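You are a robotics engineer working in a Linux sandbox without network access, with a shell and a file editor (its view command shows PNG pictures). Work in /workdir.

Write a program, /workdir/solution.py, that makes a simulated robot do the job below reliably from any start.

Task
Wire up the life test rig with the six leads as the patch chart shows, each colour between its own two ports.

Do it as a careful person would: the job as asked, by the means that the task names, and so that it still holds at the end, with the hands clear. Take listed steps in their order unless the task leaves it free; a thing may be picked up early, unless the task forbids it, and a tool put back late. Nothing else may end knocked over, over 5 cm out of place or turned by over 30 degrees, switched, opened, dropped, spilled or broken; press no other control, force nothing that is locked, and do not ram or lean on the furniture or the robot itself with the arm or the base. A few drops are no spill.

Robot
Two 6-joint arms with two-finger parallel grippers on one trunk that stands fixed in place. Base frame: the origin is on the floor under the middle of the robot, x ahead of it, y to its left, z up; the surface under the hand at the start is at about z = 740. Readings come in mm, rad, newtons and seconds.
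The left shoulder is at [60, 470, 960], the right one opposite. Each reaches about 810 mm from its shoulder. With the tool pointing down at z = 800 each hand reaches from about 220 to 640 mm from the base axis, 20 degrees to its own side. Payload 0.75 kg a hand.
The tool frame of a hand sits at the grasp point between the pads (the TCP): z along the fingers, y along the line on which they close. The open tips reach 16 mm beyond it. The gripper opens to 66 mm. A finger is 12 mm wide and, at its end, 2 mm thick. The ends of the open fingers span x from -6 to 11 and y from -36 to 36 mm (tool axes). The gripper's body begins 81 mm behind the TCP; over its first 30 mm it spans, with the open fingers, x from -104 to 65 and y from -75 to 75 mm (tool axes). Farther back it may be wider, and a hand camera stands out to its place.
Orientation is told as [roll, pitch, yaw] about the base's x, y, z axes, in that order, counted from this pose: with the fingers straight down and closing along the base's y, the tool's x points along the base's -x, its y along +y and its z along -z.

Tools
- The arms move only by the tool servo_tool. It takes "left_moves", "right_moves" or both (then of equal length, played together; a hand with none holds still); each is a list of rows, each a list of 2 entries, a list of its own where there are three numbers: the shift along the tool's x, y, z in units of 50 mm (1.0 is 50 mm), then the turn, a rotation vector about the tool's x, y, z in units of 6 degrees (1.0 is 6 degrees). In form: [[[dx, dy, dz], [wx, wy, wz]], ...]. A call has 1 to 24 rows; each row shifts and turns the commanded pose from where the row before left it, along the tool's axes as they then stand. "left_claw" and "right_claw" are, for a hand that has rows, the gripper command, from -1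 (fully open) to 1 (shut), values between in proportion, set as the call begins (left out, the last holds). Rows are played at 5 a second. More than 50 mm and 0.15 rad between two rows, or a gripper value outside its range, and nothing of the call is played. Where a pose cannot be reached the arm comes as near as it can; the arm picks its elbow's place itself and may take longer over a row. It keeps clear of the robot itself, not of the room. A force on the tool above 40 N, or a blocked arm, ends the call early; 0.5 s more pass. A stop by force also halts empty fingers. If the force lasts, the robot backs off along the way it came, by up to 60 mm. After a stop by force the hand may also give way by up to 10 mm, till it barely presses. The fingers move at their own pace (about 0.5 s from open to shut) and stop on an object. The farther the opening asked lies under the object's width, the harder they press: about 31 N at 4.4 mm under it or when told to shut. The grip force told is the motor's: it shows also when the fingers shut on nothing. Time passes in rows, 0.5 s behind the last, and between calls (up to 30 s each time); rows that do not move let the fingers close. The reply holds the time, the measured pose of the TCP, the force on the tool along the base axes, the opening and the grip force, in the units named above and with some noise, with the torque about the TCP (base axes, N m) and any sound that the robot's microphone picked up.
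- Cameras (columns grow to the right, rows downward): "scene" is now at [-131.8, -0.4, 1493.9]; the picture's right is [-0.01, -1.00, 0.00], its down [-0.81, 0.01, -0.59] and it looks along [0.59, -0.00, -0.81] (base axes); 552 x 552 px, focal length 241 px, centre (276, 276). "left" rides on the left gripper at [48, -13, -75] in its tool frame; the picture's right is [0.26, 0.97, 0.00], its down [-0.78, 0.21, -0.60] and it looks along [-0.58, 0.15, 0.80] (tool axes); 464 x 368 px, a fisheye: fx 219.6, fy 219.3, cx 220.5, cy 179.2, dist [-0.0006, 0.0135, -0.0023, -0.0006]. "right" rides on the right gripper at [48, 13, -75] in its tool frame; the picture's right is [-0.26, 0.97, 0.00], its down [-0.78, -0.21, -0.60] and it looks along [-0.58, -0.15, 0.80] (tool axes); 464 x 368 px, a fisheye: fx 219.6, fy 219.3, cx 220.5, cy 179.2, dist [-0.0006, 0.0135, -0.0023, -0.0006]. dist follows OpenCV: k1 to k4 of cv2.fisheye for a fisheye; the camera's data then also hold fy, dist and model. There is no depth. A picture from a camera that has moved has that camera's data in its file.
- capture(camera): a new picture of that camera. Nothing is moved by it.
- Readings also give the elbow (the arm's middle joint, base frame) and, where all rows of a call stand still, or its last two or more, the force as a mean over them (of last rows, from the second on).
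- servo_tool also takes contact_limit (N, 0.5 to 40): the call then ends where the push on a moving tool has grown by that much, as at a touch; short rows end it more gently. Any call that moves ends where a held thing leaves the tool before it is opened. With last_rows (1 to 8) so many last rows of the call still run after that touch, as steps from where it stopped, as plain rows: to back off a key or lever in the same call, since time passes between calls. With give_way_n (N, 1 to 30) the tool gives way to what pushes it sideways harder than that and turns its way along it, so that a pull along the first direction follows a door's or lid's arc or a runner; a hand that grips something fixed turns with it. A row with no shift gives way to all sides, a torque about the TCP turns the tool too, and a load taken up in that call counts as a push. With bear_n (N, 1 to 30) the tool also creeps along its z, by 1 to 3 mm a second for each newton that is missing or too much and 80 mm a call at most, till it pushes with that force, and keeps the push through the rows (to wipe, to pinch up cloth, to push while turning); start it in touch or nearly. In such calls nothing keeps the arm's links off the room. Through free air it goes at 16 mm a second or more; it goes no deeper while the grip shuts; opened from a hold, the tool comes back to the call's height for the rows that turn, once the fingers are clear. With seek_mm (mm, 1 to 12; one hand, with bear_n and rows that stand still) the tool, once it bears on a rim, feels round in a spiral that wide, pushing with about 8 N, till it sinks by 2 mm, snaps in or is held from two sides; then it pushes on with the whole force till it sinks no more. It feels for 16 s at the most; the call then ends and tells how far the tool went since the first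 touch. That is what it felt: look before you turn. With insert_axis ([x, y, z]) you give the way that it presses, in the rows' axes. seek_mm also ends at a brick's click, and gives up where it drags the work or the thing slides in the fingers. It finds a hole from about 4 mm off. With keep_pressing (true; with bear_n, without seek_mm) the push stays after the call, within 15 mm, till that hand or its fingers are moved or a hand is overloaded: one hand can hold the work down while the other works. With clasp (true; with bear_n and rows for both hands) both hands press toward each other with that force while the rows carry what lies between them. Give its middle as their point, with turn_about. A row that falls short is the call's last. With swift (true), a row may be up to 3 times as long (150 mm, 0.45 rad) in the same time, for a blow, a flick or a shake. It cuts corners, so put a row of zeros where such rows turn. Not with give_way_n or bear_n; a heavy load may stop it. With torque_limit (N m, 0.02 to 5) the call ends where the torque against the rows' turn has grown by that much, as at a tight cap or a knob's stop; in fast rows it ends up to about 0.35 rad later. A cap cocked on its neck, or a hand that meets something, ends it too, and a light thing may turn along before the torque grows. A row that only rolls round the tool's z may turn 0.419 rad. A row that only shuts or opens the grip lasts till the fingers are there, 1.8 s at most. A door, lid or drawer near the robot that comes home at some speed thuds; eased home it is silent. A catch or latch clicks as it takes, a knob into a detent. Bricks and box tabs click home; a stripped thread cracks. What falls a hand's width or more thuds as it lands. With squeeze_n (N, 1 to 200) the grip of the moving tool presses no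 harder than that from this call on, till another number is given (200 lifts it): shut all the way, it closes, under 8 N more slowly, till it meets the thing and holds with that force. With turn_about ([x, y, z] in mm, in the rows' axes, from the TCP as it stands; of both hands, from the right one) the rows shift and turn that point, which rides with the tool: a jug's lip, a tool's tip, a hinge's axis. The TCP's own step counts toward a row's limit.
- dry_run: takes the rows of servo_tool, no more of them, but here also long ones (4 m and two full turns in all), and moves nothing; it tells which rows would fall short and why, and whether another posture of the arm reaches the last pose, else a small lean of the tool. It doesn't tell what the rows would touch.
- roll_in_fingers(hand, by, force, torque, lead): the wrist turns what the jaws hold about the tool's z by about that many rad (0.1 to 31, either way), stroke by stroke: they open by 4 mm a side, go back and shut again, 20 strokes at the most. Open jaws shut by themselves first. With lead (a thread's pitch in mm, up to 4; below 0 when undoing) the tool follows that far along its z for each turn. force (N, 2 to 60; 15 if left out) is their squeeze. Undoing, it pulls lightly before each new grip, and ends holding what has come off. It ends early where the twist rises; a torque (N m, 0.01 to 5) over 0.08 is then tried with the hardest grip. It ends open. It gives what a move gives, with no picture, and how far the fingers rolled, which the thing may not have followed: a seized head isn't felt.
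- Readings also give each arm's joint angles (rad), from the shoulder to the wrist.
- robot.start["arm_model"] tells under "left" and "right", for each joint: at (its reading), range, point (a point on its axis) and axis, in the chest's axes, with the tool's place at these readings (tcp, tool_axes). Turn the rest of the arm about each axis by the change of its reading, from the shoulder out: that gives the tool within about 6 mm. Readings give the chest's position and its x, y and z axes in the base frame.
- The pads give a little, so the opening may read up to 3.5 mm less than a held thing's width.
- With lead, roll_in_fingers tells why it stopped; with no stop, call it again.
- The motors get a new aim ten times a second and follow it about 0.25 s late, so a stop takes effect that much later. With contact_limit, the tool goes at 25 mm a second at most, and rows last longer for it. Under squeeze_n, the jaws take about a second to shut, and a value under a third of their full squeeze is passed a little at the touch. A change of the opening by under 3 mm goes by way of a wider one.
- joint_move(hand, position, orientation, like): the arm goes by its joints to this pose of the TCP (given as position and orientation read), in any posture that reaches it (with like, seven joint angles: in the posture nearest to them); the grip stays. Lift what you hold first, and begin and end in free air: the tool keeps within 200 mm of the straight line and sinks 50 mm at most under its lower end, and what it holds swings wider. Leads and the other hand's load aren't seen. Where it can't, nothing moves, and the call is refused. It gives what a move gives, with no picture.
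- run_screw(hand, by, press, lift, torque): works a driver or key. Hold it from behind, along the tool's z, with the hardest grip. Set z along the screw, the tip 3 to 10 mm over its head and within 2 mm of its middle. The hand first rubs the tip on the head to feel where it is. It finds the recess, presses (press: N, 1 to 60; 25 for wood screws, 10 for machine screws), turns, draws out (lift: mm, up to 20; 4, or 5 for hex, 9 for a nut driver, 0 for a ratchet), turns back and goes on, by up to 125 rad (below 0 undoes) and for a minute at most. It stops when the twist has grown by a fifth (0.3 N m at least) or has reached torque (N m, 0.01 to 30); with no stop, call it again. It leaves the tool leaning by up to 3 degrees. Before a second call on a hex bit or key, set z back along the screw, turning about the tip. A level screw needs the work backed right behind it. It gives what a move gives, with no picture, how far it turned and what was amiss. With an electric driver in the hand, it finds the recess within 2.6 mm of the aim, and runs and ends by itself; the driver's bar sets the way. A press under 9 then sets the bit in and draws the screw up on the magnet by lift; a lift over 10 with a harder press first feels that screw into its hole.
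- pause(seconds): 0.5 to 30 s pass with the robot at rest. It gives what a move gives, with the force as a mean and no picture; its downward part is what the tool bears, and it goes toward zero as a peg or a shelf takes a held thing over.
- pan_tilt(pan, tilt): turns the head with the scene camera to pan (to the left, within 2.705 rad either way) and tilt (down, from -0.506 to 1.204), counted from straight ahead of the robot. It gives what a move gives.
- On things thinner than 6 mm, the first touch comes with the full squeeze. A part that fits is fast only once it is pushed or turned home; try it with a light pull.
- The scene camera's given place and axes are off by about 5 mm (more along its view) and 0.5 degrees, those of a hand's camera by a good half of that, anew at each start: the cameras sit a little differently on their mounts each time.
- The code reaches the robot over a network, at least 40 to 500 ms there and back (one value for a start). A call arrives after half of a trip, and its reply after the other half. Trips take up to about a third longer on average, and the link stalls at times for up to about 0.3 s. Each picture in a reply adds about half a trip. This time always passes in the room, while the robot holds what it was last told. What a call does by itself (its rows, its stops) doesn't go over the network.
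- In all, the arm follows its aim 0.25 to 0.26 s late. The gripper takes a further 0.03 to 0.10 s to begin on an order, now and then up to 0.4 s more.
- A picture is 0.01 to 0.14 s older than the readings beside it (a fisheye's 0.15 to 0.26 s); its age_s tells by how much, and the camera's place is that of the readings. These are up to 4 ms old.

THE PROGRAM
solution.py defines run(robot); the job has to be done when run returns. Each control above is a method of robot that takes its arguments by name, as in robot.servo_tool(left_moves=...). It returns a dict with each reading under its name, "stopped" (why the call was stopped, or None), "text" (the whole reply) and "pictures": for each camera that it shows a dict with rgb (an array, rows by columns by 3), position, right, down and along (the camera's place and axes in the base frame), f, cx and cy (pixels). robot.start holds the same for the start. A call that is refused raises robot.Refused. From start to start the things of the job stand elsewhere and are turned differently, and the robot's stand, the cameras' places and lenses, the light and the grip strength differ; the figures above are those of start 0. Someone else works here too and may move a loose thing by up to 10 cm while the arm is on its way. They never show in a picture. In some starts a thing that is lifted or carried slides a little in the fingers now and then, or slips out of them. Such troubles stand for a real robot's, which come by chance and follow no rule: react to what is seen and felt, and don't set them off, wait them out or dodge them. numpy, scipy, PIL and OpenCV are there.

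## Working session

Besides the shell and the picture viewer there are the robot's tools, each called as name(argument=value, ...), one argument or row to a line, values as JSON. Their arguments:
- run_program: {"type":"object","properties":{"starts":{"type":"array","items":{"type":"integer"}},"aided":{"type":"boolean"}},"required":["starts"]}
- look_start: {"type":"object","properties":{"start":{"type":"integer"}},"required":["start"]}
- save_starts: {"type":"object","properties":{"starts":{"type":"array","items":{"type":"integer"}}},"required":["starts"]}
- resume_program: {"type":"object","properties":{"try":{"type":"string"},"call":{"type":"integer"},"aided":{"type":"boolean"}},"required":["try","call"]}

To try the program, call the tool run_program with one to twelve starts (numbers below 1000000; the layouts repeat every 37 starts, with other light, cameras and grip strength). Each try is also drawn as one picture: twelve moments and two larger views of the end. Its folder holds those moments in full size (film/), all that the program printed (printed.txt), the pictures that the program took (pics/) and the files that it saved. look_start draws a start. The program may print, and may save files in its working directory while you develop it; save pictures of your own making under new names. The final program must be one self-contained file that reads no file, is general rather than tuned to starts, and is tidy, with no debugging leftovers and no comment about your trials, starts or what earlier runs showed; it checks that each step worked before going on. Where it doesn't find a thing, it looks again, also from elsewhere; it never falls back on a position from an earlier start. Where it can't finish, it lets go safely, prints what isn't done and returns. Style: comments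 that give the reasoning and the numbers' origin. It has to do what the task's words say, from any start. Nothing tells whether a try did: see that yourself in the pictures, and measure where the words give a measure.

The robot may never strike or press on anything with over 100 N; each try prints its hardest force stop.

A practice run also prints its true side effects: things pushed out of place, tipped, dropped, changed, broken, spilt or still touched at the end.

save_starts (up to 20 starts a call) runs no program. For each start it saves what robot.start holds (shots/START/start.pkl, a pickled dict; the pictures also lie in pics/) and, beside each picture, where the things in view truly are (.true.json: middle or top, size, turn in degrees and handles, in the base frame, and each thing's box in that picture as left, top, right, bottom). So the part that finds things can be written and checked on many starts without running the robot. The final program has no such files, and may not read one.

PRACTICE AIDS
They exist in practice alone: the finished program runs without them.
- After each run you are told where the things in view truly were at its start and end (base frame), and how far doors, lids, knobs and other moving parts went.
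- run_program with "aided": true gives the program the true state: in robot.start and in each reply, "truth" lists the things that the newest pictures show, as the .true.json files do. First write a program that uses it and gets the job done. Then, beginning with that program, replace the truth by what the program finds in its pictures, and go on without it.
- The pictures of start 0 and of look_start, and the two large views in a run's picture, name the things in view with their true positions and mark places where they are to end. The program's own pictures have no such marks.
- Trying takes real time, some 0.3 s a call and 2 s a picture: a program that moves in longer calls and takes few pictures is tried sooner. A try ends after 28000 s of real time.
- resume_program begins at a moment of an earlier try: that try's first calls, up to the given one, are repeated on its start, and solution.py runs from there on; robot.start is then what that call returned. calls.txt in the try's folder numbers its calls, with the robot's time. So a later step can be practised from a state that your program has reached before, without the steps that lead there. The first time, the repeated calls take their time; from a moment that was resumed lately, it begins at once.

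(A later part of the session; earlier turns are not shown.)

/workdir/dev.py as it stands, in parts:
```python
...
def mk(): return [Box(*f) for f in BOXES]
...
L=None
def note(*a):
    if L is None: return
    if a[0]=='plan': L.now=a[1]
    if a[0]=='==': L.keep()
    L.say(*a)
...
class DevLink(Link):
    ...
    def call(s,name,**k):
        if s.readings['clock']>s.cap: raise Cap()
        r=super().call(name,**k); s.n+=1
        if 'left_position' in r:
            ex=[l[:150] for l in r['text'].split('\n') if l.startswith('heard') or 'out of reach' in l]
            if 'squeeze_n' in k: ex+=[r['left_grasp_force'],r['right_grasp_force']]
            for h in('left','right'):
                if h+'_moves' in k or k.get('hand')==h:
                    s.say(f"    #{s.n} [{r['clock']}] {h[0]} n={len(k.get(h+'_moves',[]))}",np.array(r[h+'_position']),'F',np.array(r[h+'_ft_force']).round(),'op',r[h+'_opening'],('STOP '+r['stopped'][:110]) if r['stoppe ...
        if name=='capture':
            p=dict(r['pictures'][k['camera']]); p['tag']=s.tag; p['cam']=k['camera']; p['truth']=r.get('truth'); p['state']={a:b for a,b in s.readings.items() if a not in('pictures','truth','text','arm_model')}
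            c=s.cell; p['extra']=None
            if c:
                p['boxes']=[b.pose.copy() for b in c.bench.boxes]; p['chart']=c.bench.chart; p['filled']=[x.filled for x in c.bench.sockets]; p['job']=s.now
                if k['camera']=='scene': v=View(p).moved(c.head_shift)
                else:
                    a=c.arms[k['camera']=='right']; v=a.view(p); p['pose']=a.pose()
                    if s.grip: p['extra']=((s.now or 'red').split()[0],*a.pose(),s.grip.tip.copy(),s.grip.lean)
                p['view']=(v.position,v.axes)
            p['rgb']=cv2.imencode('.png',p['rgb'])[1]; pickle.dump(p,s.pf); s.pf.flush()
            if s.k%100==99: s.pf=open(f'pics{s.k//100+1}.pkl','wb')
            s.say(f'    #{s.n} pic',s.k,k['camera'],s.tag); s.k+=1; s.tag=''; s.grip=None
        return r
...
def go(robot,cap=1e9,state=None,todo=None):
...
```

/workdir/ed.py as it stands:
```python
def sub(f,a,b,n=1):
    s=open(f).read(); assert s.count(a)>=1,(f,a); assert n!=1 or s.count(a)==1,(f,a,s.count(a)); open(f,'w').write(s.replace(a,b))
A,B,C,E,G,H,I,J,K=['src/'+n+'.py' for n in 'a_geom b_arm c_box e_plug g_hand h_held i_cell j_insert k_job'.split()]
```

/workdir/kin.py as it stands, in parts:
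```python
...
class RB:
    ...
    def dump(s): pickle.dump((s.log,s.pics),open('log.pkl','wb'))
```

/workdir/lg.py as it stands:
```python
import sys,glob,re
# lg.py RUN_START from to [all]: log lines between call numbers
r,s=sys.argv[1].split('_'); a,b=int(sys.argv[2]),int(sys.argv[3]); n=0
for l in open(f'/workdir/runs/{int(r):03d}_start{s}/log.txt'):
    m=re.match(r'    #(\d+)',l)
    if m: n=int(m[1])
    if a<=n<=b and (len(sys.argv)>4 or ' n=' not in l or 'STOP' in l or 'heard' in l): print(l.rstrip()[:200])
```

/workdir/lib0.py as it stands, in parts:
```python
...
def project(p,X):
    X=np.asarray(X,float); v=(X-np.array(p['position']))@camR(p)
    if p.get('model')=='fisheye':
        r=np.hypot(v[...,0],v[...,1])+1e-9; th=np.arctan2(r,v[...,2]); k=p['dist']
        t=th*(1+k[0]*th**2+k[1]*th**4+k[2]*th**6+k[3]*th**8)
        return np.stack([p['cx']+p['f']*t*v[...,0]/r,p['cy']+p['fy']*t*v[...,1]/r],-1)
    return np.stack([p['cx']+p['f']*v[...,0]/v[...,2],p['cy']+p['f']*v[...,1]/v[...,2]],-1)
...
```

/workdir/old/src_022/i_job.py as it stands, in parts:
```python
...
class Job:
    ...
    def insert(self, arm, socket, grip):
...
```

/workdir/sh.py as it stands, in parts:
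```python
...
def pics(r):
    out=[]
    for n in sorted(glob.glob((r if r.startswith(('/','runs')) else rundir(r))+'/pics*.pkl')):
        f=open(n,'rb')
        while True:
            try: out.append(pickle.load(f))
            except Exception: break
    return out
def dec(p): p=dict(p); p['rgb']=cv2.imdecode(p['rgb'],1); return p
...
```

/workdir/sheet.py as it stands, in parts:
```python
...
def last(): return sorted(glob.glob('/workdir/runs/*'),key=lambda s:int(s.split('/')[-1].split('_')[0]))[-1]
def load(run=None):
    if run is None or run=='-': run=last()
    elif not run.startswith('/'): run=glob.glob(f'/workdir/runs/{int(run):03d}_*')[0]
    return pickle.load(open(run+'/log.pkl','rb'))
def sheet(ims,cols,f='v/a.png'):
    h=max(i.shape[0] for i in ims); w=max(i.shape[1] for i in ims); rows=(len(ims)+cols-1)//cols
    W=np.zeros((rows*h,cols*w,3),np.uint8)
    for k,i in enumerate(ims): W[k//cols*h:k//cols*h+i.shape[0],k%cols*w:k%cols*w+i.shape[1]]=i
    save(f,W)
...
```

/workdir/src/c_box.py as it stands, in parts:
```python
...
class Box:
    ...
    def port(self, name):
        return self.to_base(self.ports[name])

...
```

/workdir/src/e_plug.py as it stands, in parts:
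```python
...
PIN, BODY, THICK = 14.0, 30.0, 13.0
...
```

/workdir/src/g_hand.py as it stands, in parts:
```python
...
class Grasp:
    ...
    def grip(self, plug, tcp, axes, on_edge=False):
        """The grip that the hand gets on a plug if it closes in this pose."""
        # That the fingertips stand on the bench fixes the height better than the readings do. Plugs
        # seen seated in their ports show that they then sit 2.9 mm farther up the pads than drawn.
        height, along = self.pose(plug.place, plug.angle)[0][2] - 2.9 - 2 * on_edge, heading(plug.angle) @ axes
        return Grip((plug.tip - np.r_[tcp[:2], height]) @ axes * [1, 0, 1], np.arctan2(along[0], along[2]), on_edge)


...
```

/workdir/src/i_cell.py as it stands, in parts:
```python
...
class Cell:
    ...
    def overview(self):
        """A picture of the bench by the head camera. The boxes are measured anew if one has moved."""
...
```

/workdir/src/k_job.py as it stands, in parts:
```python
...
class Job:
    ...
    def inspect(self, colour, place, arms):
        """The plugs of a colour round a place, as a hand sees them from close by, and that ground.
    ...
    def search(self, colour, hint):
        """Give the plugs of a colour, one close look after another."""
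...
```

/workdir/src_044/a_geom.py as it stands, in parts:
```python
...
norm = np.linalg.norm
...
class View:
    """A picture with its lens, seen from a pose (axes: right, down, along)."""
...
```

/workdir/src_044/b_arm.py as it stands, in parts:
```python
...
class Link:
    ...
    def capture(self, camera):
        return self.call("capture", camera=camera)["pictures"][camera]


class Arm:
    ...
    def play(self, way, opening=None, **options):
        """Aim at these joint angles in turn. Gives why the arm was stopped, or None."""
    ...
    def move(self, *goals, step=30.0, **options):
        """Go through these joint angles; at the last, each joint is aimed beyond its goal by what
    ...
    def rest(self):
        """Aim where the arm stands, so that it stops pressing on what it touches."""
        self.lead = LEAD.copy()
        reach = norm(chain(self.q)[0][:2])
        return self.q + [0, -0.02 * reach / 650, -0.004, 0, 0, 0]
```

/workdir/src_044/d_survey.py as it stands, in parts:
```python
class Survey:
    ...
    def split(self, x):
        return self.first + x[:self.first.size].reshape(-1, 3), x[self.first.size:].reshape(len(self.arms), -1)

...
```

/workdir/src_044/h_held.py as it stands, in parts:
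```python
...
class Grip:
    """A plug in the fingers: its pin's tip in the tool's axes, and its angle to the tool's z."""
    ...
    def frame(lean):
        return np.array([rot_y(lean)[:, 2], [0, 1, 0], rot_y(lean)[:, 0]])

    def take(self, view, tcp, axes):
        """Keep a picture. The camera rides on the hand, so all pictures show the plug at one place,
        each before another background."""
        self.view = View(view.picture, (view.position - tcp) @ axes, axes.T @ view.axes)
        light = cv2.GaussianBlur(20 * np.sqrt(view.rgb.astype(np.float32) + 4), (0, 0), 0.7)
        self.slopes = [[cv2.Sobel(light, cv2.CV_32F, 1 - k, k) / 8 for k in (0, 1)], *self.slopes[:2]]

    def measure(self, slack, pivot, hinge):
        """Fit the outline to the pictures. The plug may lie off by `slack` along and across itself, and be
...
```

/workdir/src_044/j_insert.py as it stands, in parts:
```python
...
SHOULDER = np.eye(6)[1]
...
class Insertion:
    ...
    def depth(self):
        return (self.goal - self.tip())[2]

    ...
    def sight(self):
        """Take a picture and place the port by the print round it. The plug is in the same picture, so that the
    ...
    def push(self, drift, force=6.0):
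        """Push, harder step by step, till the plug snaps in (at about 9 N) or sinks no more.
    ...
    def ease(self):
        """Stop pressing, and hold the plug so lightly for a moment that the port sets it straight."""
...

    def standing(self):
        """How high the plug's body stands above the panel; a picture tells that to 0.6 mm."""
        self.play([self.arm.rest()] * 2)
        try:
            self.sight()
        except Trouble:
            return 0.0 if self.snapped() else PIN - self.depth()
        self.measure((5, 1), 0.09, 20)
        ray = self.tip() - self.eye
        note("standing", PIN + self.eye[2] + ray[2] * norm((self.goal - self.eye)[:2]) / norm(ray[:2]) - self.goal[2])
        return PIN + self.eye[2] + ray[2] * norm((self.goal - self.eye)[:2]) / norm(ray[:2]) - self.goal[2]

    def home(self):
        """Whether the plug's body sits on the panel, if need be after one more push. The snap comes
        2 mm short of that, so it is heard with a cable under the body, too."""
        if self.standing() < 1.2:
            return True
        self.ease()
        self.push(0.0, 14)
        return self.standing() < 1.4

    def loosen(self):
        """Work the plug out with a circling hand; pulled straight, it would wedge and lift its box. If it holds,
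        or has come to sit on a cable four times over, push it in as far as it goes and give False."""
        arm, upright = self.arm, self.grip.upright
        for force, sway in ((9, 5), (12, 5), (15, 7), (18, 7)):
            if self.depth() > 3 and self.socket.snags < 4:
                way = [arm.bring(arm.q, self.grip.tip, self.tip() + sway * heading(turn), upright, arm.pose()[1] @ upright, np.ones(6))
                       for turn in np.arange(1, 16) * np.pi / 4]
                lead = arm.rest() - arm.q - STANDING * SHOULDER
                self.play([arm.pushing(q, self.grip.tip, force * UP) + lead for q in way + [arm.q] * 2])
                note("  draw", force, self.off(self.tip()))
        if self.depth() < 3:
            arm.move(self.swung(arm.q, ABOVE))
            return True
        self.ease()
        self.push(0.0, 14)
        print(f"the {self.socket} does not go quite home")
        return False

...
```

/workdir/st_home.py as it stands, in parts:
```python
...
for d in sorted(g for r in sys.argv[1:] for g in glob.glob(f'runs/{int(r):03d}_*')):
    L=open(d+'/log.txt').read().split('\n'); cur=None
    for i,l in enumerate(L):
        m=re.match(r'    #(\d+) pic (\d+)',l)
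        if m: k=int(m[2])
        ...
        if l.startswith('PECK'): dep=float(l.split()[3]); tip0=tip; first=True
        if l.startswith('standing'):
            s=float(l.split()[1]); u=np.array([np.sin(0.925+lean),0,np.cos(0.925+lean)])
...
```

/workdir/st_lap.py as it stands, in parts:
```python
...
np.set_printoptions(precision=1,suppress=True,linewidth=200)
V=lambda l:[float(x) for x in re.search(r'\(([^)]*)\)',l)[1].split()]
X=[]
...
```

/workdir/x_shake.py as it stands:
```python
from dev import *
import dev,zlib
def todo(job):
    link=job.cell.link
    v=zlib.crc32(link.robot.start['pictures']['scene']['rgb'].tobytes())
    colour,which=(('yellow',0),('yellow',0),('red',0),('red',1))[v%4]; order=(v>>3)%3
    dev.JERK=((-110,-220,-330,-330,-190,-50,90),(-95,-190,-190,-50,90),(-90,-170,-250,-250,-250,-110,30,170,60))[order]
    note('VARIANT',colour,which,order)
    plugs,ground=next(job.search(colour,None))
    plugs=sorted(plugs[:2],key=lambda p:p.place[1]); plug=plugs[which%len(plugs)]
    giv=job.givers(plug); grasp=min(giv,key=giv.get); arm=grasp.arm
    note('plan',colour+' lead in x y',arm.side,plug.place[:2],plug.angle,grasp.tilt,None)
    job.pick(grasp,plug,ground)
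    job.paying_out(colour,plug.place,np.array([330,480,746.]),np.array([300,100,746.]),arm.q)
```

```bash
cd /workdir && cat > t_home2.py <<'E'
import sys,glob,re
from sh import pics,dec
from dev import *
import dev
if not os.path.exists('/tmp/home2.pkl'):
    D=[]
    for d in sorted(glob.glob('runs/04[34]_*')):
        P=pics(d); L=open(d+'/log.txt').read().split('\n'); k=0
        for i,l in enumerate(L):
            m=re.match(r'    #(\d+) pic (\d+)',l)
            if m: k=int(m[2])
            if l.startswith('plan'): job=l.split()[1:6]
            if l.startswith('PECK'): first=True
            if l.startswith('standing'):
                s=float(l.split()[1]); base=798 if job[3]=='sample' else 813
                c=[t for t in P[k]['truth'] or [] if t['name']==job[0]+' plug' and t['centre'][2]>790 and t['tilt']<30 and norm(np.subtract(t['centre'],P[k]['pose'][0]))<30]
                g=np.array([float(x) for x in re.search(r'\(([^)]*)\)',L[i-1])[1].split()])
                z=c[0]['centre'][2]-base if c else np.nan
                if '044' in d: z=2.3 if d.endswith('35') and k in(169,170) else 0.2
                D.append((d[6:8]+'_'+d[14:]+':%d'%k,job,P[k-2:k+1],g,s,z,first)); first=False
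    pickle.dump(D,open('/tmp/home2.pkl','wb'))
D=pickle.load(open('/tmp/home2.pkl','rb')); B=mk()
full=dev.held_edges
def body(near,on_edge):
    p,w=full(near,on_edge); k=p[:,0,0]<-14; return p[k],w[k]
def fit(e,edges,n,slack,piv,hinge):
    name,job,ps,g,s,z,first=e; p=ps[-1]
    for b,q in zip(B,p['boxes']): b.pose=q
    goal=[b for b in B if b.name==job[3]][0].port(job[4])+g
    col,tcp,axes,tip,lean=p['extra']; grip=Grip(tip,lean,p['state'][p['cam']+'_opening']>=14)
    for q in ps[-n:]: v=View(dec(q),*q['view']); grip.take(v,*q['pose'])
    dev.held_edges=edges
    if slack: grip.measure(slack,piv,hinge)
    out=[]
    for back in (0,PIN):
        t=tcp+axes@(grip.tip-back*Grip.frame(grip.lean)[0]); ray=t-v.position
        out+=[PIN-back+v.position[2]+ray[2]*norm((goal-v.position)[:2])/norm(ray[:2])-goal[2]]
    return out+[t[2]-goal[2]]
for a in [(full,3,(5,1),0.09,20),(full,1,None,0,0),(full,3,(1,1),0.09,29),(body,1,(1.5,1),0.09,29),(body,1,(1.5,1),0.0,29)]:
    R=np.array([(*fit(e,*a),e[5]) for e in D]); ok=~np.isnan(R[:,3]); R=np.c_[R[:,:3],(R[:,0]+R[:,2])/2,(R[:,1]+R[:,2])/2,R[:,3]]
    print(a[0].__name__,a[1:])
    for k,n in enumerate(['tipray','footray','depth','mean tip','mean foot']):
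        err=(R[:,k]-R[:,5])[ok]; lo=np.sort(R[R[:,5]>=2,k]); hi=np.sort(R[R[:,5]<1,k])[::-1]
        print('  %-9s'%n,'bias %.2f sd %.2f'%(np.median(err),err.std()),'pinched',np.round(lo[:6],1),'seated',np.round(hi[:12],1))
E
python t_home2.py
```

```text
held_edges (3, (5, 1), 0.09, 20)
  tipray    bias -0.14 sd 0.71 pinched [-1.5  1.7  1.8  1.8  2.1  2.2] seated [4.5 2.5 2.3 2.2 1.8 1.8 1.7 1.7 1.7 1.4 1.4 1.1]
  footray   bias -0.12 sd 0.59 pinched [-1.3  1.6  1.6  1.7  2.   2.1] seated [3.2 2.8 2.  1.7 1.4 1.3 1.3 1.2 1.2 1.2 1.1 0.9]
  depth     bias -0.04 sd 0.54 pinched [-1.3  1.3  1.3  1.7  1.7  1.9] seated [2.4 2.4 1.6 1.2 1.2 1.1 1.1 1.  1.  0.8 0.8 0.8]
  mean tip  bias -0.08 sd 0.59 pinched [-1.4  1.5  1.6  1.7  1.9  2. ] seated [3.5 2.3 1.6 1.5 1.4 1.3 1.3 1.2 1.2 1.2 1.1 1. ]
  mean foot bias -0.08 sd 0.55 pinched [-1.3  1.5  1.5  1.7  1.9  2. ] seated [2.8 2.6 1.6 1.5 1.2 1.1 1.1 1.  1.  0.9 0.9 0.8]
held_edges (1, None, 0, 0)
  tipray    bias -0.05 sd 0.60 pinched [1.1 1.3 1.6 1.7 1.8 2. ] seated [2.4 2.1 1.9 1.8 1.7 1.6 1.3 1.2 1.2 1.  0.9 0.9]
  footray   bias 0.02 sd 0.53 pinched [1.2 1.3 1.4 1.7 1.8 2. ] seated [2.9 1.8 1.7 1.6 1.5 1.4 1.1 1.1 1.  1.  1.  0.9]
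  depth     bias 0.10 sd 0.49 pinched [1.1 1.1 1.3 1.4 1.6 1.7] seated [2.4 1.7 1.2 1.1 1.1 1.1 1.1 1.1 1.  0.9 0.9 0.9]
  mean tip  bias -0.00 sd 0.51 pinched [1.1 1.3 1.3 1.6 1.7 1.9] seated [2.4 1.8 1.5 1.4 1.1 1.1 1.1 1.1 1.  1.  0.9 0.9]
  mean foot bias 0.04 sd 0.49 pinched [1.1 1.2 1.3 1.5 1.7 1.8] seated [2.7 1.8 1.4 1.3 1.1 1.  1.  1.  1.  1.  1.  1. ]
held_edges (3, (1, 1), 0.09, 29)
  tipray    bias -0.09 sd 0.65 pinched [0.9 1.3 1.8 1.8 2.1 2.1] seated [4.2 2.3 2.  1.8 1.8 1.7 1.7 1.4 1.4 1.4 1.1 1. ]
  footray   bias -0.10 sd 0.53 pinched [1.2 1.5 1.6 1.7 2.  2.1] seated [2.8 2.8 1.7 1.7 1.6 1.5 1.2 1.2 1.1 1.1 0.9 0.9]
  depth     bias -0.02 sd 0.47 pinched [1.2 1.3 1.4 1.7 1.7 1.9] seated [2.4 1.6 1.4 1.3 1.1 0.9 0.9 0.9 0.8 0.8 0.8 0.8]
  mean tip  bias -0.07 sd 0.52 pinched [1.1 1.3 1.6 1.8 1.9 2. ] seated [2.8 2.3 1.6 1.4 1.3 1.2 1.2 1.2 1.1 1.  0.8 0.8]
  mean foot bias -0.05 sd 0.48 pinched [1.2 1.4 1.5 1.7 1.9 2. ] seated [2.6 2.1 1.6 1.3 1.2 1.2 1.1 1.  1.  0.8 0.8 0.8]
body (1, (1.5, 1), 0.09, 29)
  tipray    bias -1.00 sd 0.79 pinched [-0.4  1.3  1.8  1.8  1.8  1.8] seated [3.  1.5 1.3 1.1 1.  0.9 0.7 0.7 0.6 0.6 0.6 0.5]
  footray   bias -0.87 sd 0.66 pinched [-0.3  1.5  1.8  1.8  1.9  2. ] seated [2.8 1.6 1.  0.9 0.9 0.9 0.9 0.6 0.6 0.6 0.6 0.5]
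  depth     bias -0.67 sd 0.61 pinched [-0.4  1.4  1.8  1.8  1.9  2. ] seated [1.7 1.1 1.1 1.1 0.9 0.9 0.8 0.8 0.8 0.8 0.7 0.6]
  mean tip  bias -0.85 sd 0.67 pinched [-0.4  1.3  1.8  1.8  1.9  2. ] seated [2.3 1.2 1.1 0.9 0.9 0.7 0.7 0.6 0.6 0.6 0.5 0.5]
  mean foot bias -0.78 sd 0.62 pinched [-0.4  1.4  1.8  1.8  1.9  2.1] seated [2.2 1.2 1.  0.9 0.8 0.8 0.7 0.7 0.6 0.6 0.6 0.6]
body (1, (1.5, 1), 0.0, 29)
  tipray    bias -0.84 sd 0.73 pinched [-0.4  1.8  1.8  1.8  1.9  2.3] seated [3.  1.7 1.6 1.4 1.1 1.  1.  0.9 0.9 0.8 0.8 0.8]
  footray   bias -0.78 sd 0.65 pinched [-0.3  1.8  1.8  1.8  2.   2.1] seated [2.8 1.6 1.4 1.2 1.1 1.  0.9 0.7 0.7 0.7 0.7 0.7]
  depth     bias -0.66 sd 0.62 pinched [-0.4  1.5  1.8  1.9  1.9  2.1] seated [1.7 1.2 1.2 1.1 1.  1.  0.9 0.9 0.8 0.8 0.8 0.7]
  mean tip  bias -0.76 sd 0.65 pinched [-0.4  1.7  1.8  1.9  2.1  2.2] seated [2.3 1.4 1.  0.9 0.9 0.9 0.9 0.8 0.8 0.7 0.7 0.7]
  mean foot bias -0.71 sd 0.62 pinched [-0.4  1.6  1.8  1.9  2.   2.2] seated [2.2 1.4 1.2 0.9 0.9 0.9 0.9 0.8 0.8 0.8 0.7 0.7]
```

```bash
cd /workdir && cat > e1.py <<'E'
from ed import *
s=open(J).read(); a=s.index("    def standing(self):"); b=s.index("    def loosen(self):")
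s=s[:a]+'''    def standing(self):
        """How high the plug's body stands above the panel, to 0.5 mm. Pushing slides it in the pads by 1 mm at most."""
        self.play([self.arm.rest()] * 2)
        with contextlib.suppress(Trouble):
            self.sight()
            self.measure((1, 1), 0.09, 29)
        note("standing", PIN - self.depth())
        return PIN - self.depth()

    def home(self):
        """Whether the plug's body sits on the panel, if need be after one more push. The snap comes
        2 mm short of that, so it is heard with a cable under the body, too."""
        if self.standing() < 1.1:
            return True
        self.ease()
        self.push(0.0, 14)
        return self.standing() < 1.1

'''+s[b:]
open(J,'w').write(s)
E
python e1.py; python lg.py 44_27 394 412 all | cut -c1-220;  python sh.py 1.3 3 44_27 78:86
```

```text
    #394 [668.2] r n=2 (544 8.7 823) F (7.0 8.0 17.0) op 11.80  [heard: snap]
  push 15.00 (1.81 -0.66 -13.2)
    #395 [669.4] r n=2 (544 8.7 822) F (-2.00 -6.0 23.0) op 11.80
  push 17.00 (1.77 -0.72 -13.5)
PECK 13.51 True 13.51 seen (1.35 -0.82 -0.73) (0.00 0.00 0.00) 0
    #396 [670.8] r n=3 (543 9.1 822) F (-8.0 -9.0 2.00) op 11.80
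    #397 [671.8] r n=1 (543 9.1 822) F (-6.0 -9.0 1.00) op 11.80
    #398 pic 83 right yellow
sight goal (-0.57 0.64 0.76) tip (26.3 0.15 27.7) -0.04 4.74 off (0.67 -0.11 -14.9)
standing -0.58
    #399 [673.6] r n=2 (543 9.1 822) F (-1.00 -1.00 2.00) op 11.80
    #400 [674.8] r n=1 (543 9.0 822) F (-2.00 -4.0 1.00) op 21.80
    #401 [676.6] r n=5 (513 -0.20 859) F (12.0 15.0 -6.0) op 21.80
== yellow
    #402 [679.4] r n=17 (457 -88 890) F (-5.0 -4.0 -5.0) op 65.80 STOP stopped in row 11 (right hand): the force on the tool passed its limit at 40 N (the readings are from after th
travel stopped stopped in row 11 (right hand): the force on the tool passed its limit at 40 N (the readings are from after the stop); the commanded pose is now the measured one
    #403 [681.8] r n=8 (518 -0.40 873) F (-10.0 -12.0 3.0) op 65.80
    #404 [683.8] r n=6 (472 -48.6 896) F (10.0 12.0 -4.0) op 65.80
adrift
    #405 [685.0] r n=2 (471 -47.7 928) F (2.00 2.00 -13.0) op 65.80
    #406 [686.0] r n=0 (470 -47.5 924) F (1.00 3.0 3.0) op 65.80
    #407 [689.9] r n=15 (418 -213 873) F (2.00 3.0 4.0) op 65.80  [heard: pop]
    #408 [690.8] r n=1 (417 -213 872) F (1.00 2.00 4.0) op 65.80
    #409 pic 84 right inspect
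inspect right (393 -220 746) [[(404 -184) -2.34 0.92] [(453 -138) 0.70 0.33]]
staging 33.60
plan yellow lead in sample A right (404 -184) -2.34 0.17 0 [(393 -220) -2.03 right]
    #410 [693.0] r n=2 (399 -178 797) F (2.00 2.00 4.0) op 42.70
    #411 [694.0] r n=1 (399 -178 796) F (0.00 1.00 4.0) op 42.70
    #412 pic 85 right hover
hover [[(0.63 0.35) 0.03 0.92]]
gaps (inf inf) (inf inf) False
```

View /workdir/v/a.png

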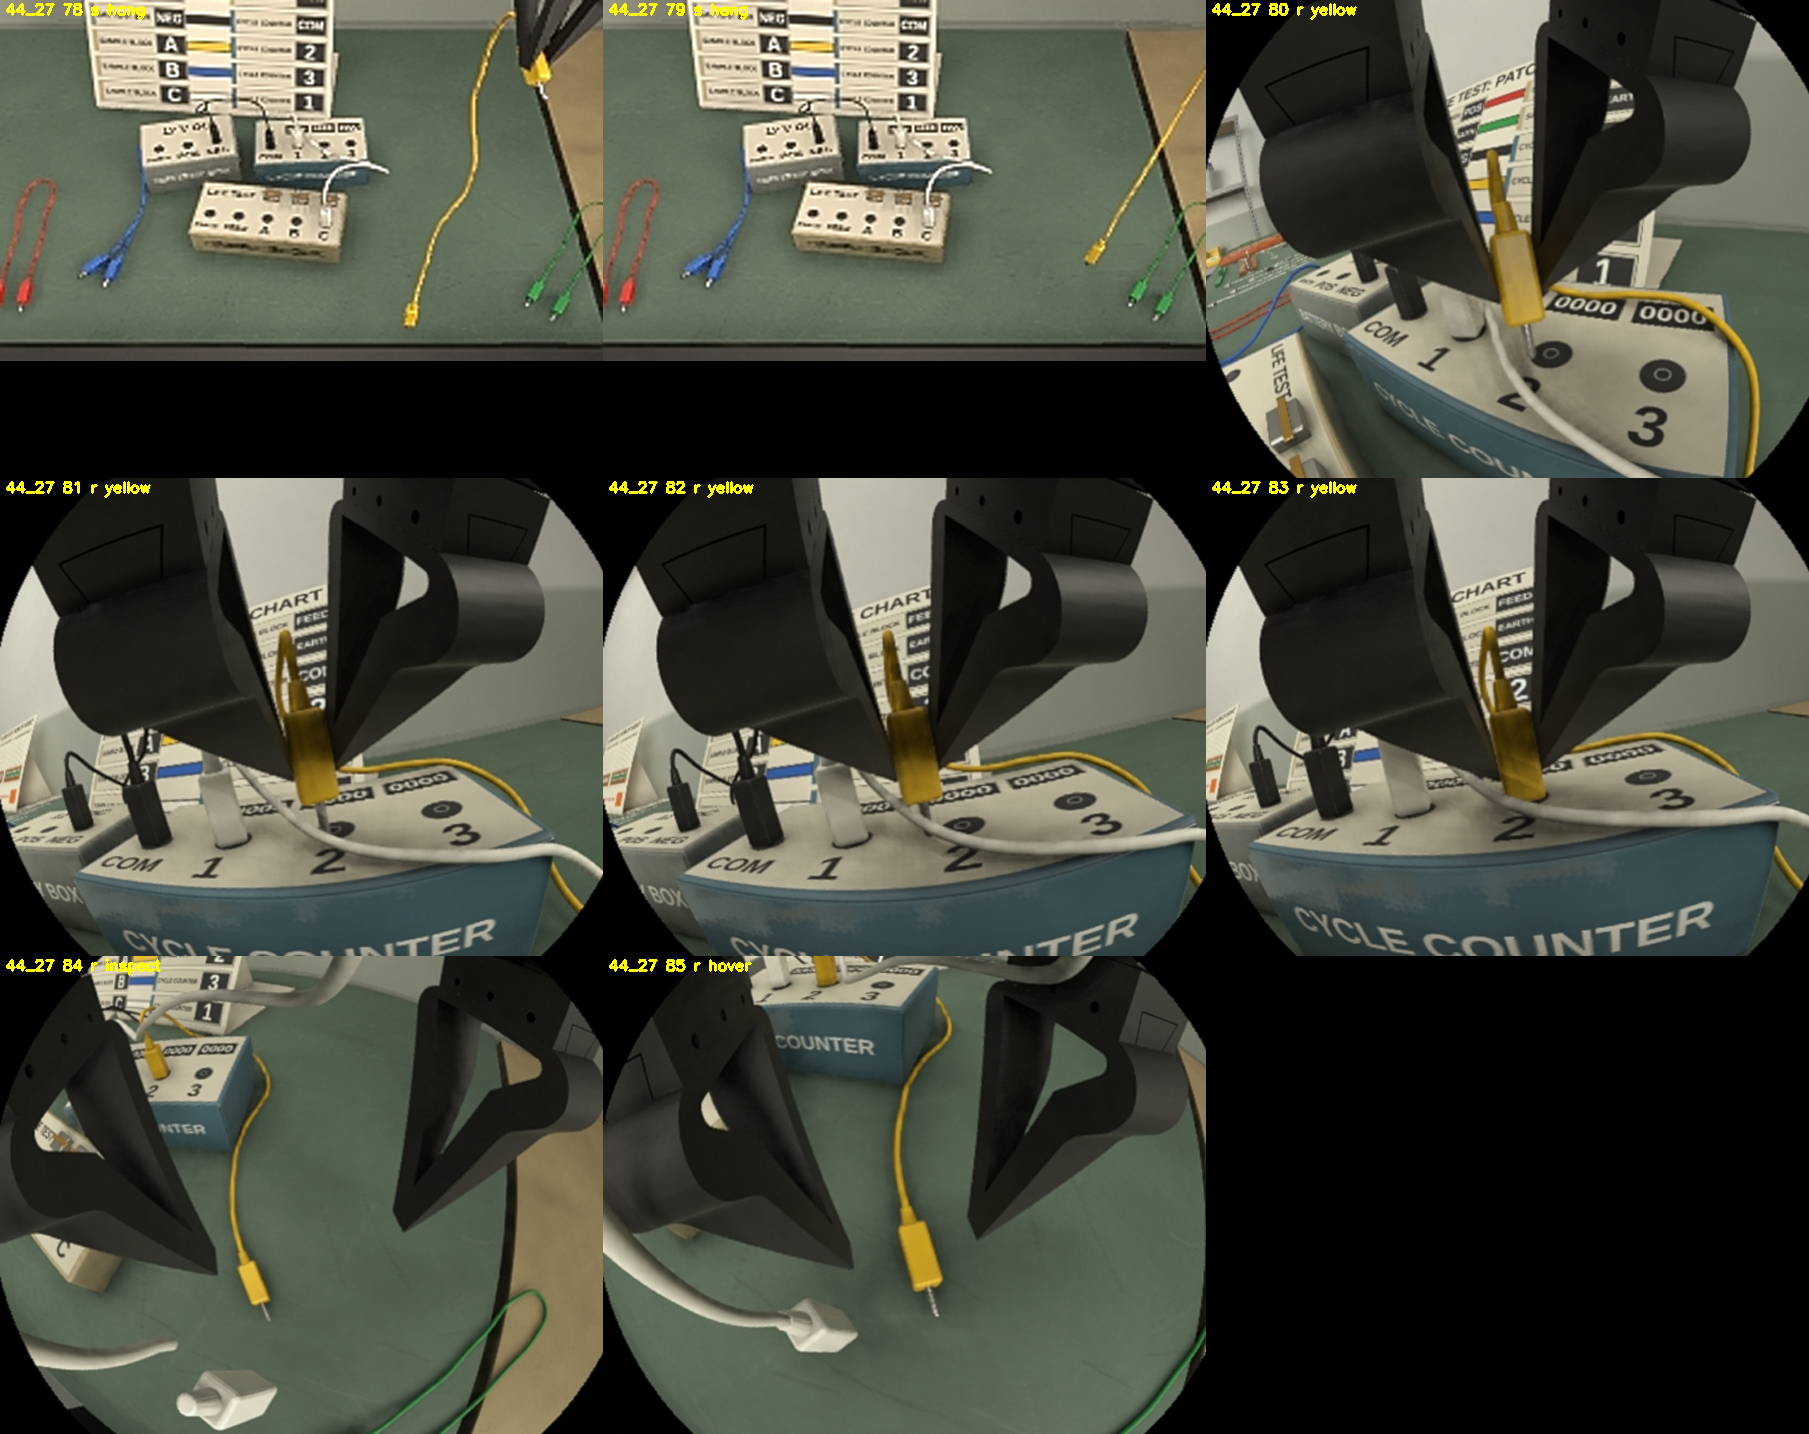

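```bash
cd /workdir && cat > st_stop.py <<'E'
import glob,re,sys
n=0
for d in sorted(g for r in sys.argv[1:] for g in glob.glob(f'runs/{int(r):03d}_*')):
    try: L=open(d+'/log.txt').read().split('\n')
    except Exception: continue
    n+=1; last=''; prev=''
    for i,l in enumerate(L):
        if l.startswith('plan'): job=' '.join(l.split()[1:2]+l.split()[4:7])
        if 'STOP' in l or 'pop' in l or 'thud' in l: print(d[6:].replace('start',''),job,'|',last[:14],'|',prev[:60].strip(),'->',l.strip().split('STOP')[0][:95],(re.search(r'row \d+',l) or [''])[0])
        if l.startswith('MOVED'): print('     ',l)
        if not l.startswith('    #'): last=l
        elif ' n=' in l: prev=re.sub(r'.*n=\d+ (\([^)]*\)).*op (\S+).*',r'\1 \2',l)
print(n)
E
python st_stop.py 39 40 43 44
```

```text
43_122 green battery EARTH left | hang (-0.16 -0 | (342 389 1232) 11.80 -> #1004 [1524.3] l n=11 (237 524 1205) F (6.0 -0.00 7.0) op 11.80  [heard: thud] 
43_151 white counter 1 right |   push 15.00 ( | (551 -26.3 819) 12.00 -> #255 [398.0] r n=2 (551 -26.2 820) F (-6.0 -7.0 3.0) op 12.00  row 2
43_151 blue counter 3 right |   draw 9 (-2.0 | (561 -110 827) 12.10 -> #598 [929.5] r n=17 (565 -108 849) F (-1.00 -2.00 -4.0) op 12.10  [heard: pop] 
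43_151 blue counter 3 right |   draw 9 (-0.7 | (561 -110 826) 12.10 -> #621 [965.9] r n=17 (564 -108 849) F (-2.00 -2.00 -5.0) op 12.10  [heard: pop] 
43_154 yellow sample A right | standing 2.21 | (408 144 810) 12.20 -> #470 [696.6] r n=17 (408 143 810) F (-2.00 -11.0 -0.00) op 12.20  row 6
43_154 yellow sample A right |   draw 9 (0.04 | (408 143 810) 12.20 -> #471 [698.7] r n=18 (408 143 813) F (-2.00 -6.0 -0.00) op 12.10  row 8
43_154 yellow sample A right |   draw 12 (0.5 | (408 143 813) 12.10 -> #472 [703.2] r n=19 (414 154 876) F (-1.00 -2.00 -3.0) op 12.20  [heard: pop] 
43_154 yellow sample A right | standing 2.34 | (411 145 810) 11.90 -> #508 [751.1] r n=17 (411 145 810) F (-2.00 -10.0 1.00) op 11.90  row 6
43_154 yellow sample A right |   draw 9 (-0.5 | (411 145 810) 11.90 -> #509 [753.1] r n=18 (411 145 812) F (-2.00 -10.0 -0.00) op 12.00  row 7
43_154 yellow sample A right |   draw 12 (-0. | (411 145 812) 12.00 -> #510 [755.1] r n=19 (412 146 813) F (-4.0 -9.0 3.0) op 11.90  row 7
43_154 yellow sample A right |   draw 15 (1.5 | (412 146 813) 11.90 -> #511 [756.8] r n=19 (414 155 826) F (-4.0 -12.0 2.00) op 12.10  row 6
43_154 red sample FEED left | standing 2.41 | (399 174 812) 12.00 -> #871 [1272.8] l n=17 (402 167 828) F (2.00 -4.0 -5.0) op 12.00  [heard: pop] 
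43_154 green sample EARTH left | standing 1.72 | (398 217 810) 11.70 -> #1057 [1545.8] l n=17 (401 213 824) F (3.0 -4.0 -6.0) op 11.70  [heard: pop] 
43_58 blue sample B right |   draw 12 (1.5 | (351 -70 816) 11.70 -> #1177 [1757.5] r n=17 (359 -66 836) F (0.00 2.00 -4.0) op 11.80  [heard: pop] 
43_58 blue sample B right |   entry (-3.0  | (364 -83 807) 11.70 -> #1257 [1864.7] r n=20 (372 -77 801) F (8.0 11.0 -2.00) op 11.70  row 5
43_61 red battery POS left |   draw 15 (2.9 | (536 95 832) 11.70 -> #810 [1195.9] l n=17 (548 86 877) F (9.0 -9.0 -3.0) op 11.60  [heard: pop] 
43_87 yellow counter 2 right | hang (0.11 -0. | (328 -378 798) 12.00 -> #463 [758.4] r n=21 (308 -367 1034) F (2.00 0.00 7.0) op 0.20  row 13
43_87 blue counter 3 right | hang (0.91 -0. | (314 -385 798) 12.00 -> #1054 [1742.0] r n=16 (308 -424 1268) F (-6.0 -7.0 -9.0) op 11.90  [heard: thud] 
      MOVED sample 0.76 (-15.0 -20.0 0.27)
43_92 black battery NEG left | standing 1.80 | (560 9.4 821) 11.60 -> #135 [241.2] l n=17 (563 4.9 842) F (12.0 -14.0 -6.0) op 11.60  [heard: pop] 
44_26 black battery NEG left | hang (-1.32 0. | (455 418 806) 16.30 -> #107 [174.0] l n=23 (410 244 1117) F (3.0 -6.0 4.0) op 0.30  row 16
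44_26 black counter COM left |   push 9.00 (- | (557 -28.3 825) 11.60 -> #197 [294.4] l n=2 (558 -29.1 825) F (-5.0 4.0 4.0) op 11.60  row 2
44_26 blue sample B right | touch (-2.75 1 | (357 -348 759) 11.70 -> #631 [893.1] r n=2 (356 -348 756) F (0.00 1.00 9.0) op 11.70  row 2
      MOVED battery 0.52 (-7.5 2.50 0.09)
44_27 yellow counter 2 right | == yellow | (513 -0.20 859) 21.80 -> #402 [679.4] r n=17 (457 -88 890) F (-5.0 -4.0 -5.0) op 65.80  row 11
44_27 yellow counter 2 right | adrift | (470 -47.5 924) 65.80 -> #407 [689.9] r n=15 (418 -213 873) F (2.00 3.0 4.0) op 65.80  [heard: pop] 
44_27 yellow sample A right | == yellow | (390 -216 799) 26.70 -> #427 [715.8] r n=17 (287 -494 1026) F (10.0 0.00 3.0) op 26.70  [heard: thud] 
      MOVED sample 0.53 (-25.0 -17.5 0.00)
      MOVED counter 0.62 (-35.0 -47.5 0.24)
      MOVED sample 0.81 (-2.50 -15.0 0.00)
      MOVED battery 0.76 (-2.50 -12.5 0.00)
      MOVED counter 0.61 (0.00 -15.0 0.00)
44_30 white sample C right | gaps (inf inf) | (376 69 795) 20.40 -> #240 [473.7] r n=3 (383 67 780) F (6.0 6.0 -8.0) op 19.40  row 3
44_30 black battery NEG right | rider 0.00 | (348 -66 804) 12.00 -> #295 [614.6] r n=4 (353 -51 799) F (1.00 -1.00 5.0) op 12.00  row 4
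44_30 black battery NEG right | rider 4.84 | (348 -4.0 803) 12.10 -> #330 [692.5] r n=4 (351 6.3 798) F (9.0 16.0 2.00) op 11.90  row 3
44_30 black battery NEG left | gaps (inf inf) | (354 100 763) 28.40 -> #386 [801.9] l n=4 (356 99 763) F (2.00 -2.00 1.00) op 29.60  row 4
44_30 white sample C right | gaps (inf inf) | (350 67 796) 27.20 -> #679 [1348.2] r n=3 (351 72 796) F (5.0 10.0 1.00) op 27.00  row 3
44_30 white sample C right | gaps (inf inf) | (369 71 798) 26.90 -> #978 [1919.6] r n=3 (369 75 798) F (-4.0 -5.0 -0.00) op 26.60  row 3
44_30 white sample C right | gaps (inf inf) | (367 71 798) 26.90 -> #987 [1932.7] r n=3 (368 74 798) F (3.0 5.0 -0.00) op 26.30  row 3
44_30 white sample C left | gaps (inf inf) | (360 64 802) 43.20 -> #1063 [2075.8] l n=2 (362 59 802) F (5.0 -3.0 3.0) op 24.50  row 2
44_30 white sample C left | gaps (inf inf) | (363 66 802) 43.60 -> #1071 [2087.0] l n=2 (365 61 802) F (3.0 -2.00 3.0) op 24.60  row 2
44_30 white sample C left | gaps (inf inf) | (362 68 802) 43.30 -> #1079 [2097.8] l n=2 (358 66 802) F (-4.0 4.0 -1.00) op 31.90  row 2
44_30 white sample C left | gaps (inf inf) | (366 67 802) 43.20 -> #1087 [2108.9] l n=2 (363 65 802) F (-2.00 2.00 -1.00) op 31.40  row 2
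44_33 yellow counter 2 right |   draw 9 (2.85 | (546 -195 828) 11.40 -> #483 [776.4] r n=17 (552 -194 848) F (5.0 1.00 -3.0) op 11.40  [heard: pop] 
44_33 yellow counter 2 right |   draw 9 (2.36 | (545 -195 827) 11.70 -> #514 [825.2] r n=17 (550 -193 846) F (-2.00 -1.00 -4.0) op 11.70  [heard: pop] 
44_33 yellow counter 2 right |   draw 9 (2.61 | (545 -195 829) 11.80 -> #550 [879.7] r n=17 (548 -194 847) F (-4.0 -1.00 -4.0) op 11.80  [heard: pop] 
44_33 yellow counter 2 right | gaps (inf inf) | (374 -478 762) 26.70 -> #586 [945.5] r n=2 (375 -478 756) F (-4.0 -4.0 4.0) op 27.20  row 2
44_36 yellow counter 2 right | rider 0.00 | (304 -417 759) 11.60 -> #381 [643.3] r n=3 (305 -415 756) F (-2.00 2.00 2.00) op 11.60  row 3
44_36 blue counter 3 right | rider 0.00 | (302 -417 761) 11.90 -> #517 [883.9] r n=4 (305 -416 756) F (-2.00 2.00 2.00) op 11.90  row 4
26
```

```bash
cd /workdir && cat x_res.py x_shake.py | head -40; ls runs/044_start27 | tr '\n' ' '; sed -n 399,404p runs/044_start27/calls.txt | cut -c1-150; cp solution.py sol_044.py; python lg.py 44_27 108 180 | grep -v '^  miss\|pic' | cut -c1-150 | head -70
```

```text
from dev import *
import dev
def setup(job,force):
    cell=job.cell; arm=cell.arms[1]; link=cell.link; cell.parked={cell.arms[0]}
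    socket=[s for s in job.bench.sockets if s.box.name=='counter' and s.name=='1'][0]
    grip=Grip((25.3,-0.62,27.8),LEAN-0.06); ins=Insertion(cell,arm,socket,grip); cell.held=Grasp(arm)
    ins.goal=socket.place+[-0.59,1.65,-0.56]; ins.idle=np.r_[0.003,-0.007,0.002,0.006,0.006,0.006]; ins.lead[1]=-0.007
    arm.aim=arm.pushing(arm.q,grip.tip,-force*UP)+ins.idle
    def truth(w=''):
        r=link.call('capture',camera='right')
        t=[t for t in r['truth'] if t['name']=='white plug' and t['centre'][2]>790]
        note('TRUTH',w,[(x['centre'],x['yaw'],x['tilt']) for x in t],'off',ins.off(ins.tip()))
    return cell,arm,link,ins,truth
def pulltest(arm,ins,truth,forces=(3,6,9,12,15,20,25,30)):
    arm.play([arm.rest()]*2); truth('rest')
    for F in forces:
        aim=arm.pushing(arm.q,ins.grip.tip,F*UP)+arm.rest()-arm.q-SHOULDER*0.018
        st=arm.play(list(np.linspace(arm.aim,aim,3)[1:])); truth(F)
        if ins.depth()<2 or st: break
def e1(job):
    cell,arm,link,ins,truth=setup(job,17)
    truth('start')
    pulltest(arm,ins,truth)
    for k in range(2):
        ins.snaps=link.snaps
        ins.arm.move(ins.swung(arm.q,ABOVE)); ins.sight(); ins.measure((5,1),0.3,29); ins.straighten(); ins.feel()
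        guess=PinGuess(ins.tip()-ins.eye)
        for _ in range(3):
            if ins.peck(guess)>3: break
        truth('pecked')
        pulltest(arm,ins,truth)
def e2(job):
    cell,arm,link,ins,truth=setup(job,17)
    ins.ease(); truth('eased')
    ins.snaps=link.snaps; ins.push(0.0); truth('pushed')
    ins.ease(); truth('eased')
    pulltest(arm,ins,truth,(3,6,9,12,15))
    if ins.depth()>5:
        arm.play([arm.rest()]*2); arm.play([arm.aim]*2,opening=22); truth('open'); link.call('pause',seconds=3); truth('later')
        return
calls.txt film film.png log.txt pics pics.pkl pics1.pkl printed.txt solution.py state105.pkl state124.pkl state145.pkl state180.pkl state247.pkl state267.pkl state302.pkl state330.pkl state357.pkl state37.pkl state401.pkl state426.pkl state478.pkl state513.pkl state570.pkl state612.pkl state632.pkl state64.pkl state667.pkl state709.pkl state730.pkl state766.pkl state794.pkl state822.pkl state862.pkl state908.pkl state929.pkl 399 673.6 s servo_tool
400 674.8 s servo_tool
401 676.6 s servo_tool
402 679.4 s servo_tool
403 681.8 s servo_tool
404 683.8 s servo_tool
inspect left (395 400 746) [[(436 374) 2.44 0.93]]
staging 183.12
plan black lead in counter COM left (436 374) 2.44 0.17 0 [(335 400) 2.34 left]
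hover [[(-0.05 -2.00) 0.01 0.87]]
gaps (inf inf) (inf inf) True
touch (0.04 -0.88 0.59)
touch (-2.60 -3.4 9.8)
== black
inspect left (335 400 746) [[(360 397) 2.65 0.85]]
staging 175.53
plan black lead in counter COM left (360 397) 2.65 0.17 0 [(315 380) 2.77 left]
hover [[(0.14 -1.09) -0.00 0.90]]
gaps (inf inf) (inf inf) False
touch (-0.78 -1.34 -0.19)
touch (1.21 -0.45 -0.67)
== black
inspect left (315 380 746) [[(312 380) 2.74 0.90] [(231 334) 1.53 0.63]]
plan black lead in counter COM left (312 380) 2.74 0.65 0.00 None
hover [[(0.22 -1.27) 0.02 0.89]]
gaps (inf inf) (inf inf) False
touch (1.03 -0.07 -1.92)
grip (25.6 -0.00 28.4) (22.5 1.29 28.7) -0.16 4.35 12.00
insert (-0.88 0.80 1.29 1.02 0.80 -1.55)
sight goal (-0.30 0.78 -0.08) tip (22.6 1.11 27.0) -0.10 5.79 off (0.44 -13.0 12.7)
  entry (1.44 -11.0 -0.04) -0.64
sight goal (0.10 1.19 0.12) tip (22.9 1.32 26.5) -0.07 6.39 off (0.52 -11.3 -0.10)
FEEL -0.19
sight goal (0.10 1.19 0.12) tip (22.9 1.30 26.3) -0.07 6.39 off (0.36 -11.3 -0.01)
  entry (0.19 0.22 -0.61) -0.64
  push 6.00 (-1.23 0.25 -3.7)
    #173 [291.3] l n=2 (536 87 829) F (-0.00 -4.0 13.0) op 11.90  [heard: snap]
  push 9.00 (-1.12 0.43 -13.7)
  push 11.00 (-0.22 0.37 -13.8)
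PECK 13.77 True 13.77 seen (0.21 0.21 -0.61) (0.00 0.00 0.00) 0
sight goal (0.11 1.02 0.06) tip (22.6 1.32 26.7) -0.10 6.04 off (0.28 0.31 -13.9)
standing 0.26
== white
```

```bash
cd /workdir && cat > solution.py <<'E'
import sys; sys.path.insert(0,'/workdir')
from dev import *
def todo(job):
    cell=job.cell; arm=cell.arms[1]; link=cell.link; link.seated=5
    link.capture('scene'); link.capture('left')
    for k in range(3):
        arm.move(arm.q-0.1*SHOULDER,step=25)
        link.capture('scene'); link.capture('right')
    job.inspect('yellow',np.array([393,-220,746.]),[arm])
    cell.overview()
def run(robot): go(robot,state='/workdir/runs/044_start27/state401.pkl',todo=todo)
E
```

```text
(no output)
```

resume_program(
  try="044_start27",
  call=401,
)

```text
start 27: the program ran to its end; ended at 765 s after 51 calls; force stops 2, the hardest at 40 N; side effects: none; picture: runs/046_start27/film.png
truly, at the start (base frame, mm): red lead middle [426.0, 469.0, 743.0]; red plug middle [298.0, 476.0, 746.0], turned -85.0 degrees; red plug middle [301.0, 439.0, 746.0], turned -85.0 degrees; green lead middle [397.0, -372.0, 743.0]; green plug middle [305.0, -282.0, 746.0], turned -126.0 degrees; green plug middle [283.0, -313.0, 746.0], turned -126.0 degrees; black lead middle [511.0, -164.0, 743.0]; black plug middle [395.0, -110.0, 746.0], turned -106.0 degrees; black plug middle [384.0, -147.0, 746.0], turned -106.0 degrees; yellow lead middle [588.0, 594.0, 743.0]; yellow plug middle [459.0, 588.0, 746.0], turned -79.0 degrees; yellow plug middle [467.0, 551.0, 746.0], turned -79.0 degrees; blue lead middle [480.0, 356.0, 743.0]; blue plug middle [353.0, 367.0, 746.0], turned -87.0 degrees; blue plug middle [355.0, 330.0, 746.0], turned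 -87.0 degrees; white lead middle [598.0, -266.0, 743.0]
truly, at the end (base frame, mm): red lead middle [426.0, 469.0, 743.0]; red plug middle [298.0, 476.0, 746.0], turned -85.0 degrees; red plug middle [301.0, 439.0, 746.0], turned -85.0 degrees; green lead middle [397.0, -372.0, 743.0]; green plug middle [305.0, -282.0, 746.0], turned -126.0 degrees; green plug middle [283.0, -313.0, 746.0], turned -126.0 degrees; black lead middle [599.0, 169.0, 823.0]; black plug middle [553.0, 188.0, 813.0], turned -70.0 degrees; black plug middle [518.0, 95.0, 813.0], turned 102.0 degrees; yellow lead middle [541.0, -44.0, 791.0]; yellow plug middle [534.0, 13.0, 813.0], turned 117.0 degrees; yellow plug middle [412.0, -176.0, 746.0], turned -35.0 degrees; blue lead middle [458.0, 306.0, 766.0]; blue plug middle [349.0, 353.0, 746.0], turned 24.0 degrees; blue plug middle [341.0, 323.0, 746.0], turned 132.0 degrees; white lead middle [456.0, -39.0, 849.0]
filled 5
```

```bash
cd /workdir; python lg.py 46_27 0 28 all | cut -c1-200; cat > big.py <<'E'
import sys,cv2,numpy as np
from sh import pics,dec
from sheet import sheet
from lib0 import project
P=pics(sys.argv[1]); ims=[]
for i in map(int,sys.argv[2:]):
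    p=dec(P[i]); im=p['rgb']
    if p['cam']=='scene':
        c=project(p,[450,0,880]).astype(int); im=cv2.resize(im[c[1]-55:c[1]+55,c[0]-70:c[0]+70],(600,472),interpolation=cv2.INTER_CUBIC)
    else: im=cv2.resize(im[::-1,::-1],(600,472))
    cv2.putText(im,str(i),(5,14),0,0.5,(255,255,0),2); ims.append(im)
sheet(ims,3)
E
python big.py 46_27 0 2 4 6 1 3 5 7 8
```

```text
    #1 pic 0 scene
    #2 pic 1 left
    #3 [678.9] r n=3 (516 4.4 919) F (5.0 7.0 -6.0) op 21.80
    #4 pic 2 scene
    #5 pic 3 right
    #6 [681.1] r n=3 (515 5.6 970) F (10.0 15.0 -11.0) op 21.80
    #7 pic 4 scene
    #8 pic 5 right
    #9 [683.5] r n=3 (515 4.9 974) F (-4.0 -6.0 -4.0) op 21.80 STOP stopped in row 3 (right hand): the force on the tool passed its limit at 40 N (the readings are from after the
    #10 pic 6 scene
    #11 pic 7 right
adrift
    #12 [685.4] r n=1 (515 4.8 974) F (-0.00 0.00 -2.00) op 21.80
    #13 [686.4] r n=0 (514 4.5 969) F (-1.00 -1.00 3.0) op 21.80
    #14 [688.7] r n=16 (471 -78 915) F (2.00 3.0 -2.00) op 65.40 STOP stopped in row 8 (right hand): the force on the tool passed its limit at 40 N (the readings are from after the
travel stopped stopped in row 8 (right hand): the force on the tool passed its limit at 40 N (the readings are from after the stop); the commanded pose is now the measured one
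    #15 [690.8] r n=6 (515 4.2 978) F (-9.0 -12.0 -1.00) op 65.40
    #16 [692.8] r n=6 (467 -48.2 1005) F (9.0 12.0 -2.00) op 65.40
adrift
    #17 [693.8] r n=1 (466 -48.4 1004) F (8.0 9.0 -3.0) op 65.40
    #18 [694.8] r n=0 (466 -48.3 1002) F (0.00 0.00 3.0) op 65.40
    #19 [698.8] r n=16 (421 -210 876) F (2.00 2.00 5.0) op 65.40
    #20 [699.8] r n=1 (422 -210 875) F (2.00 2.00 5.0) op 65.40
    #21 pic 8 right inspect
inspect right (393 -220 746) [[(415 -177) -2.22 0.94]]
    #22 [703.8] r n=13 (289 -493 1021) F (9.0 -0.00 5.0) op 65.40
    #23 pic 9 scene
MOVED counter 0.53 (-12.5 -5.0 0.09)
    #24 [708.4] l n=14 (421 115 942) F (-11.0 14.0 -3.0) op 65.80
    #25 [709.4] l n=1 (421 115 942) F (-10.0 12.0 -3.0) op 65.80
    #26 pic 10 left survey
survey 15
    #27 [712.6] l n=8 (540 269 945) F (6.0 -3.0 -1.00) op 65.80
    #28 [713.6] l n=1 (541 269 946) F (10.0 -5.0 -1.00) op 65.80
```

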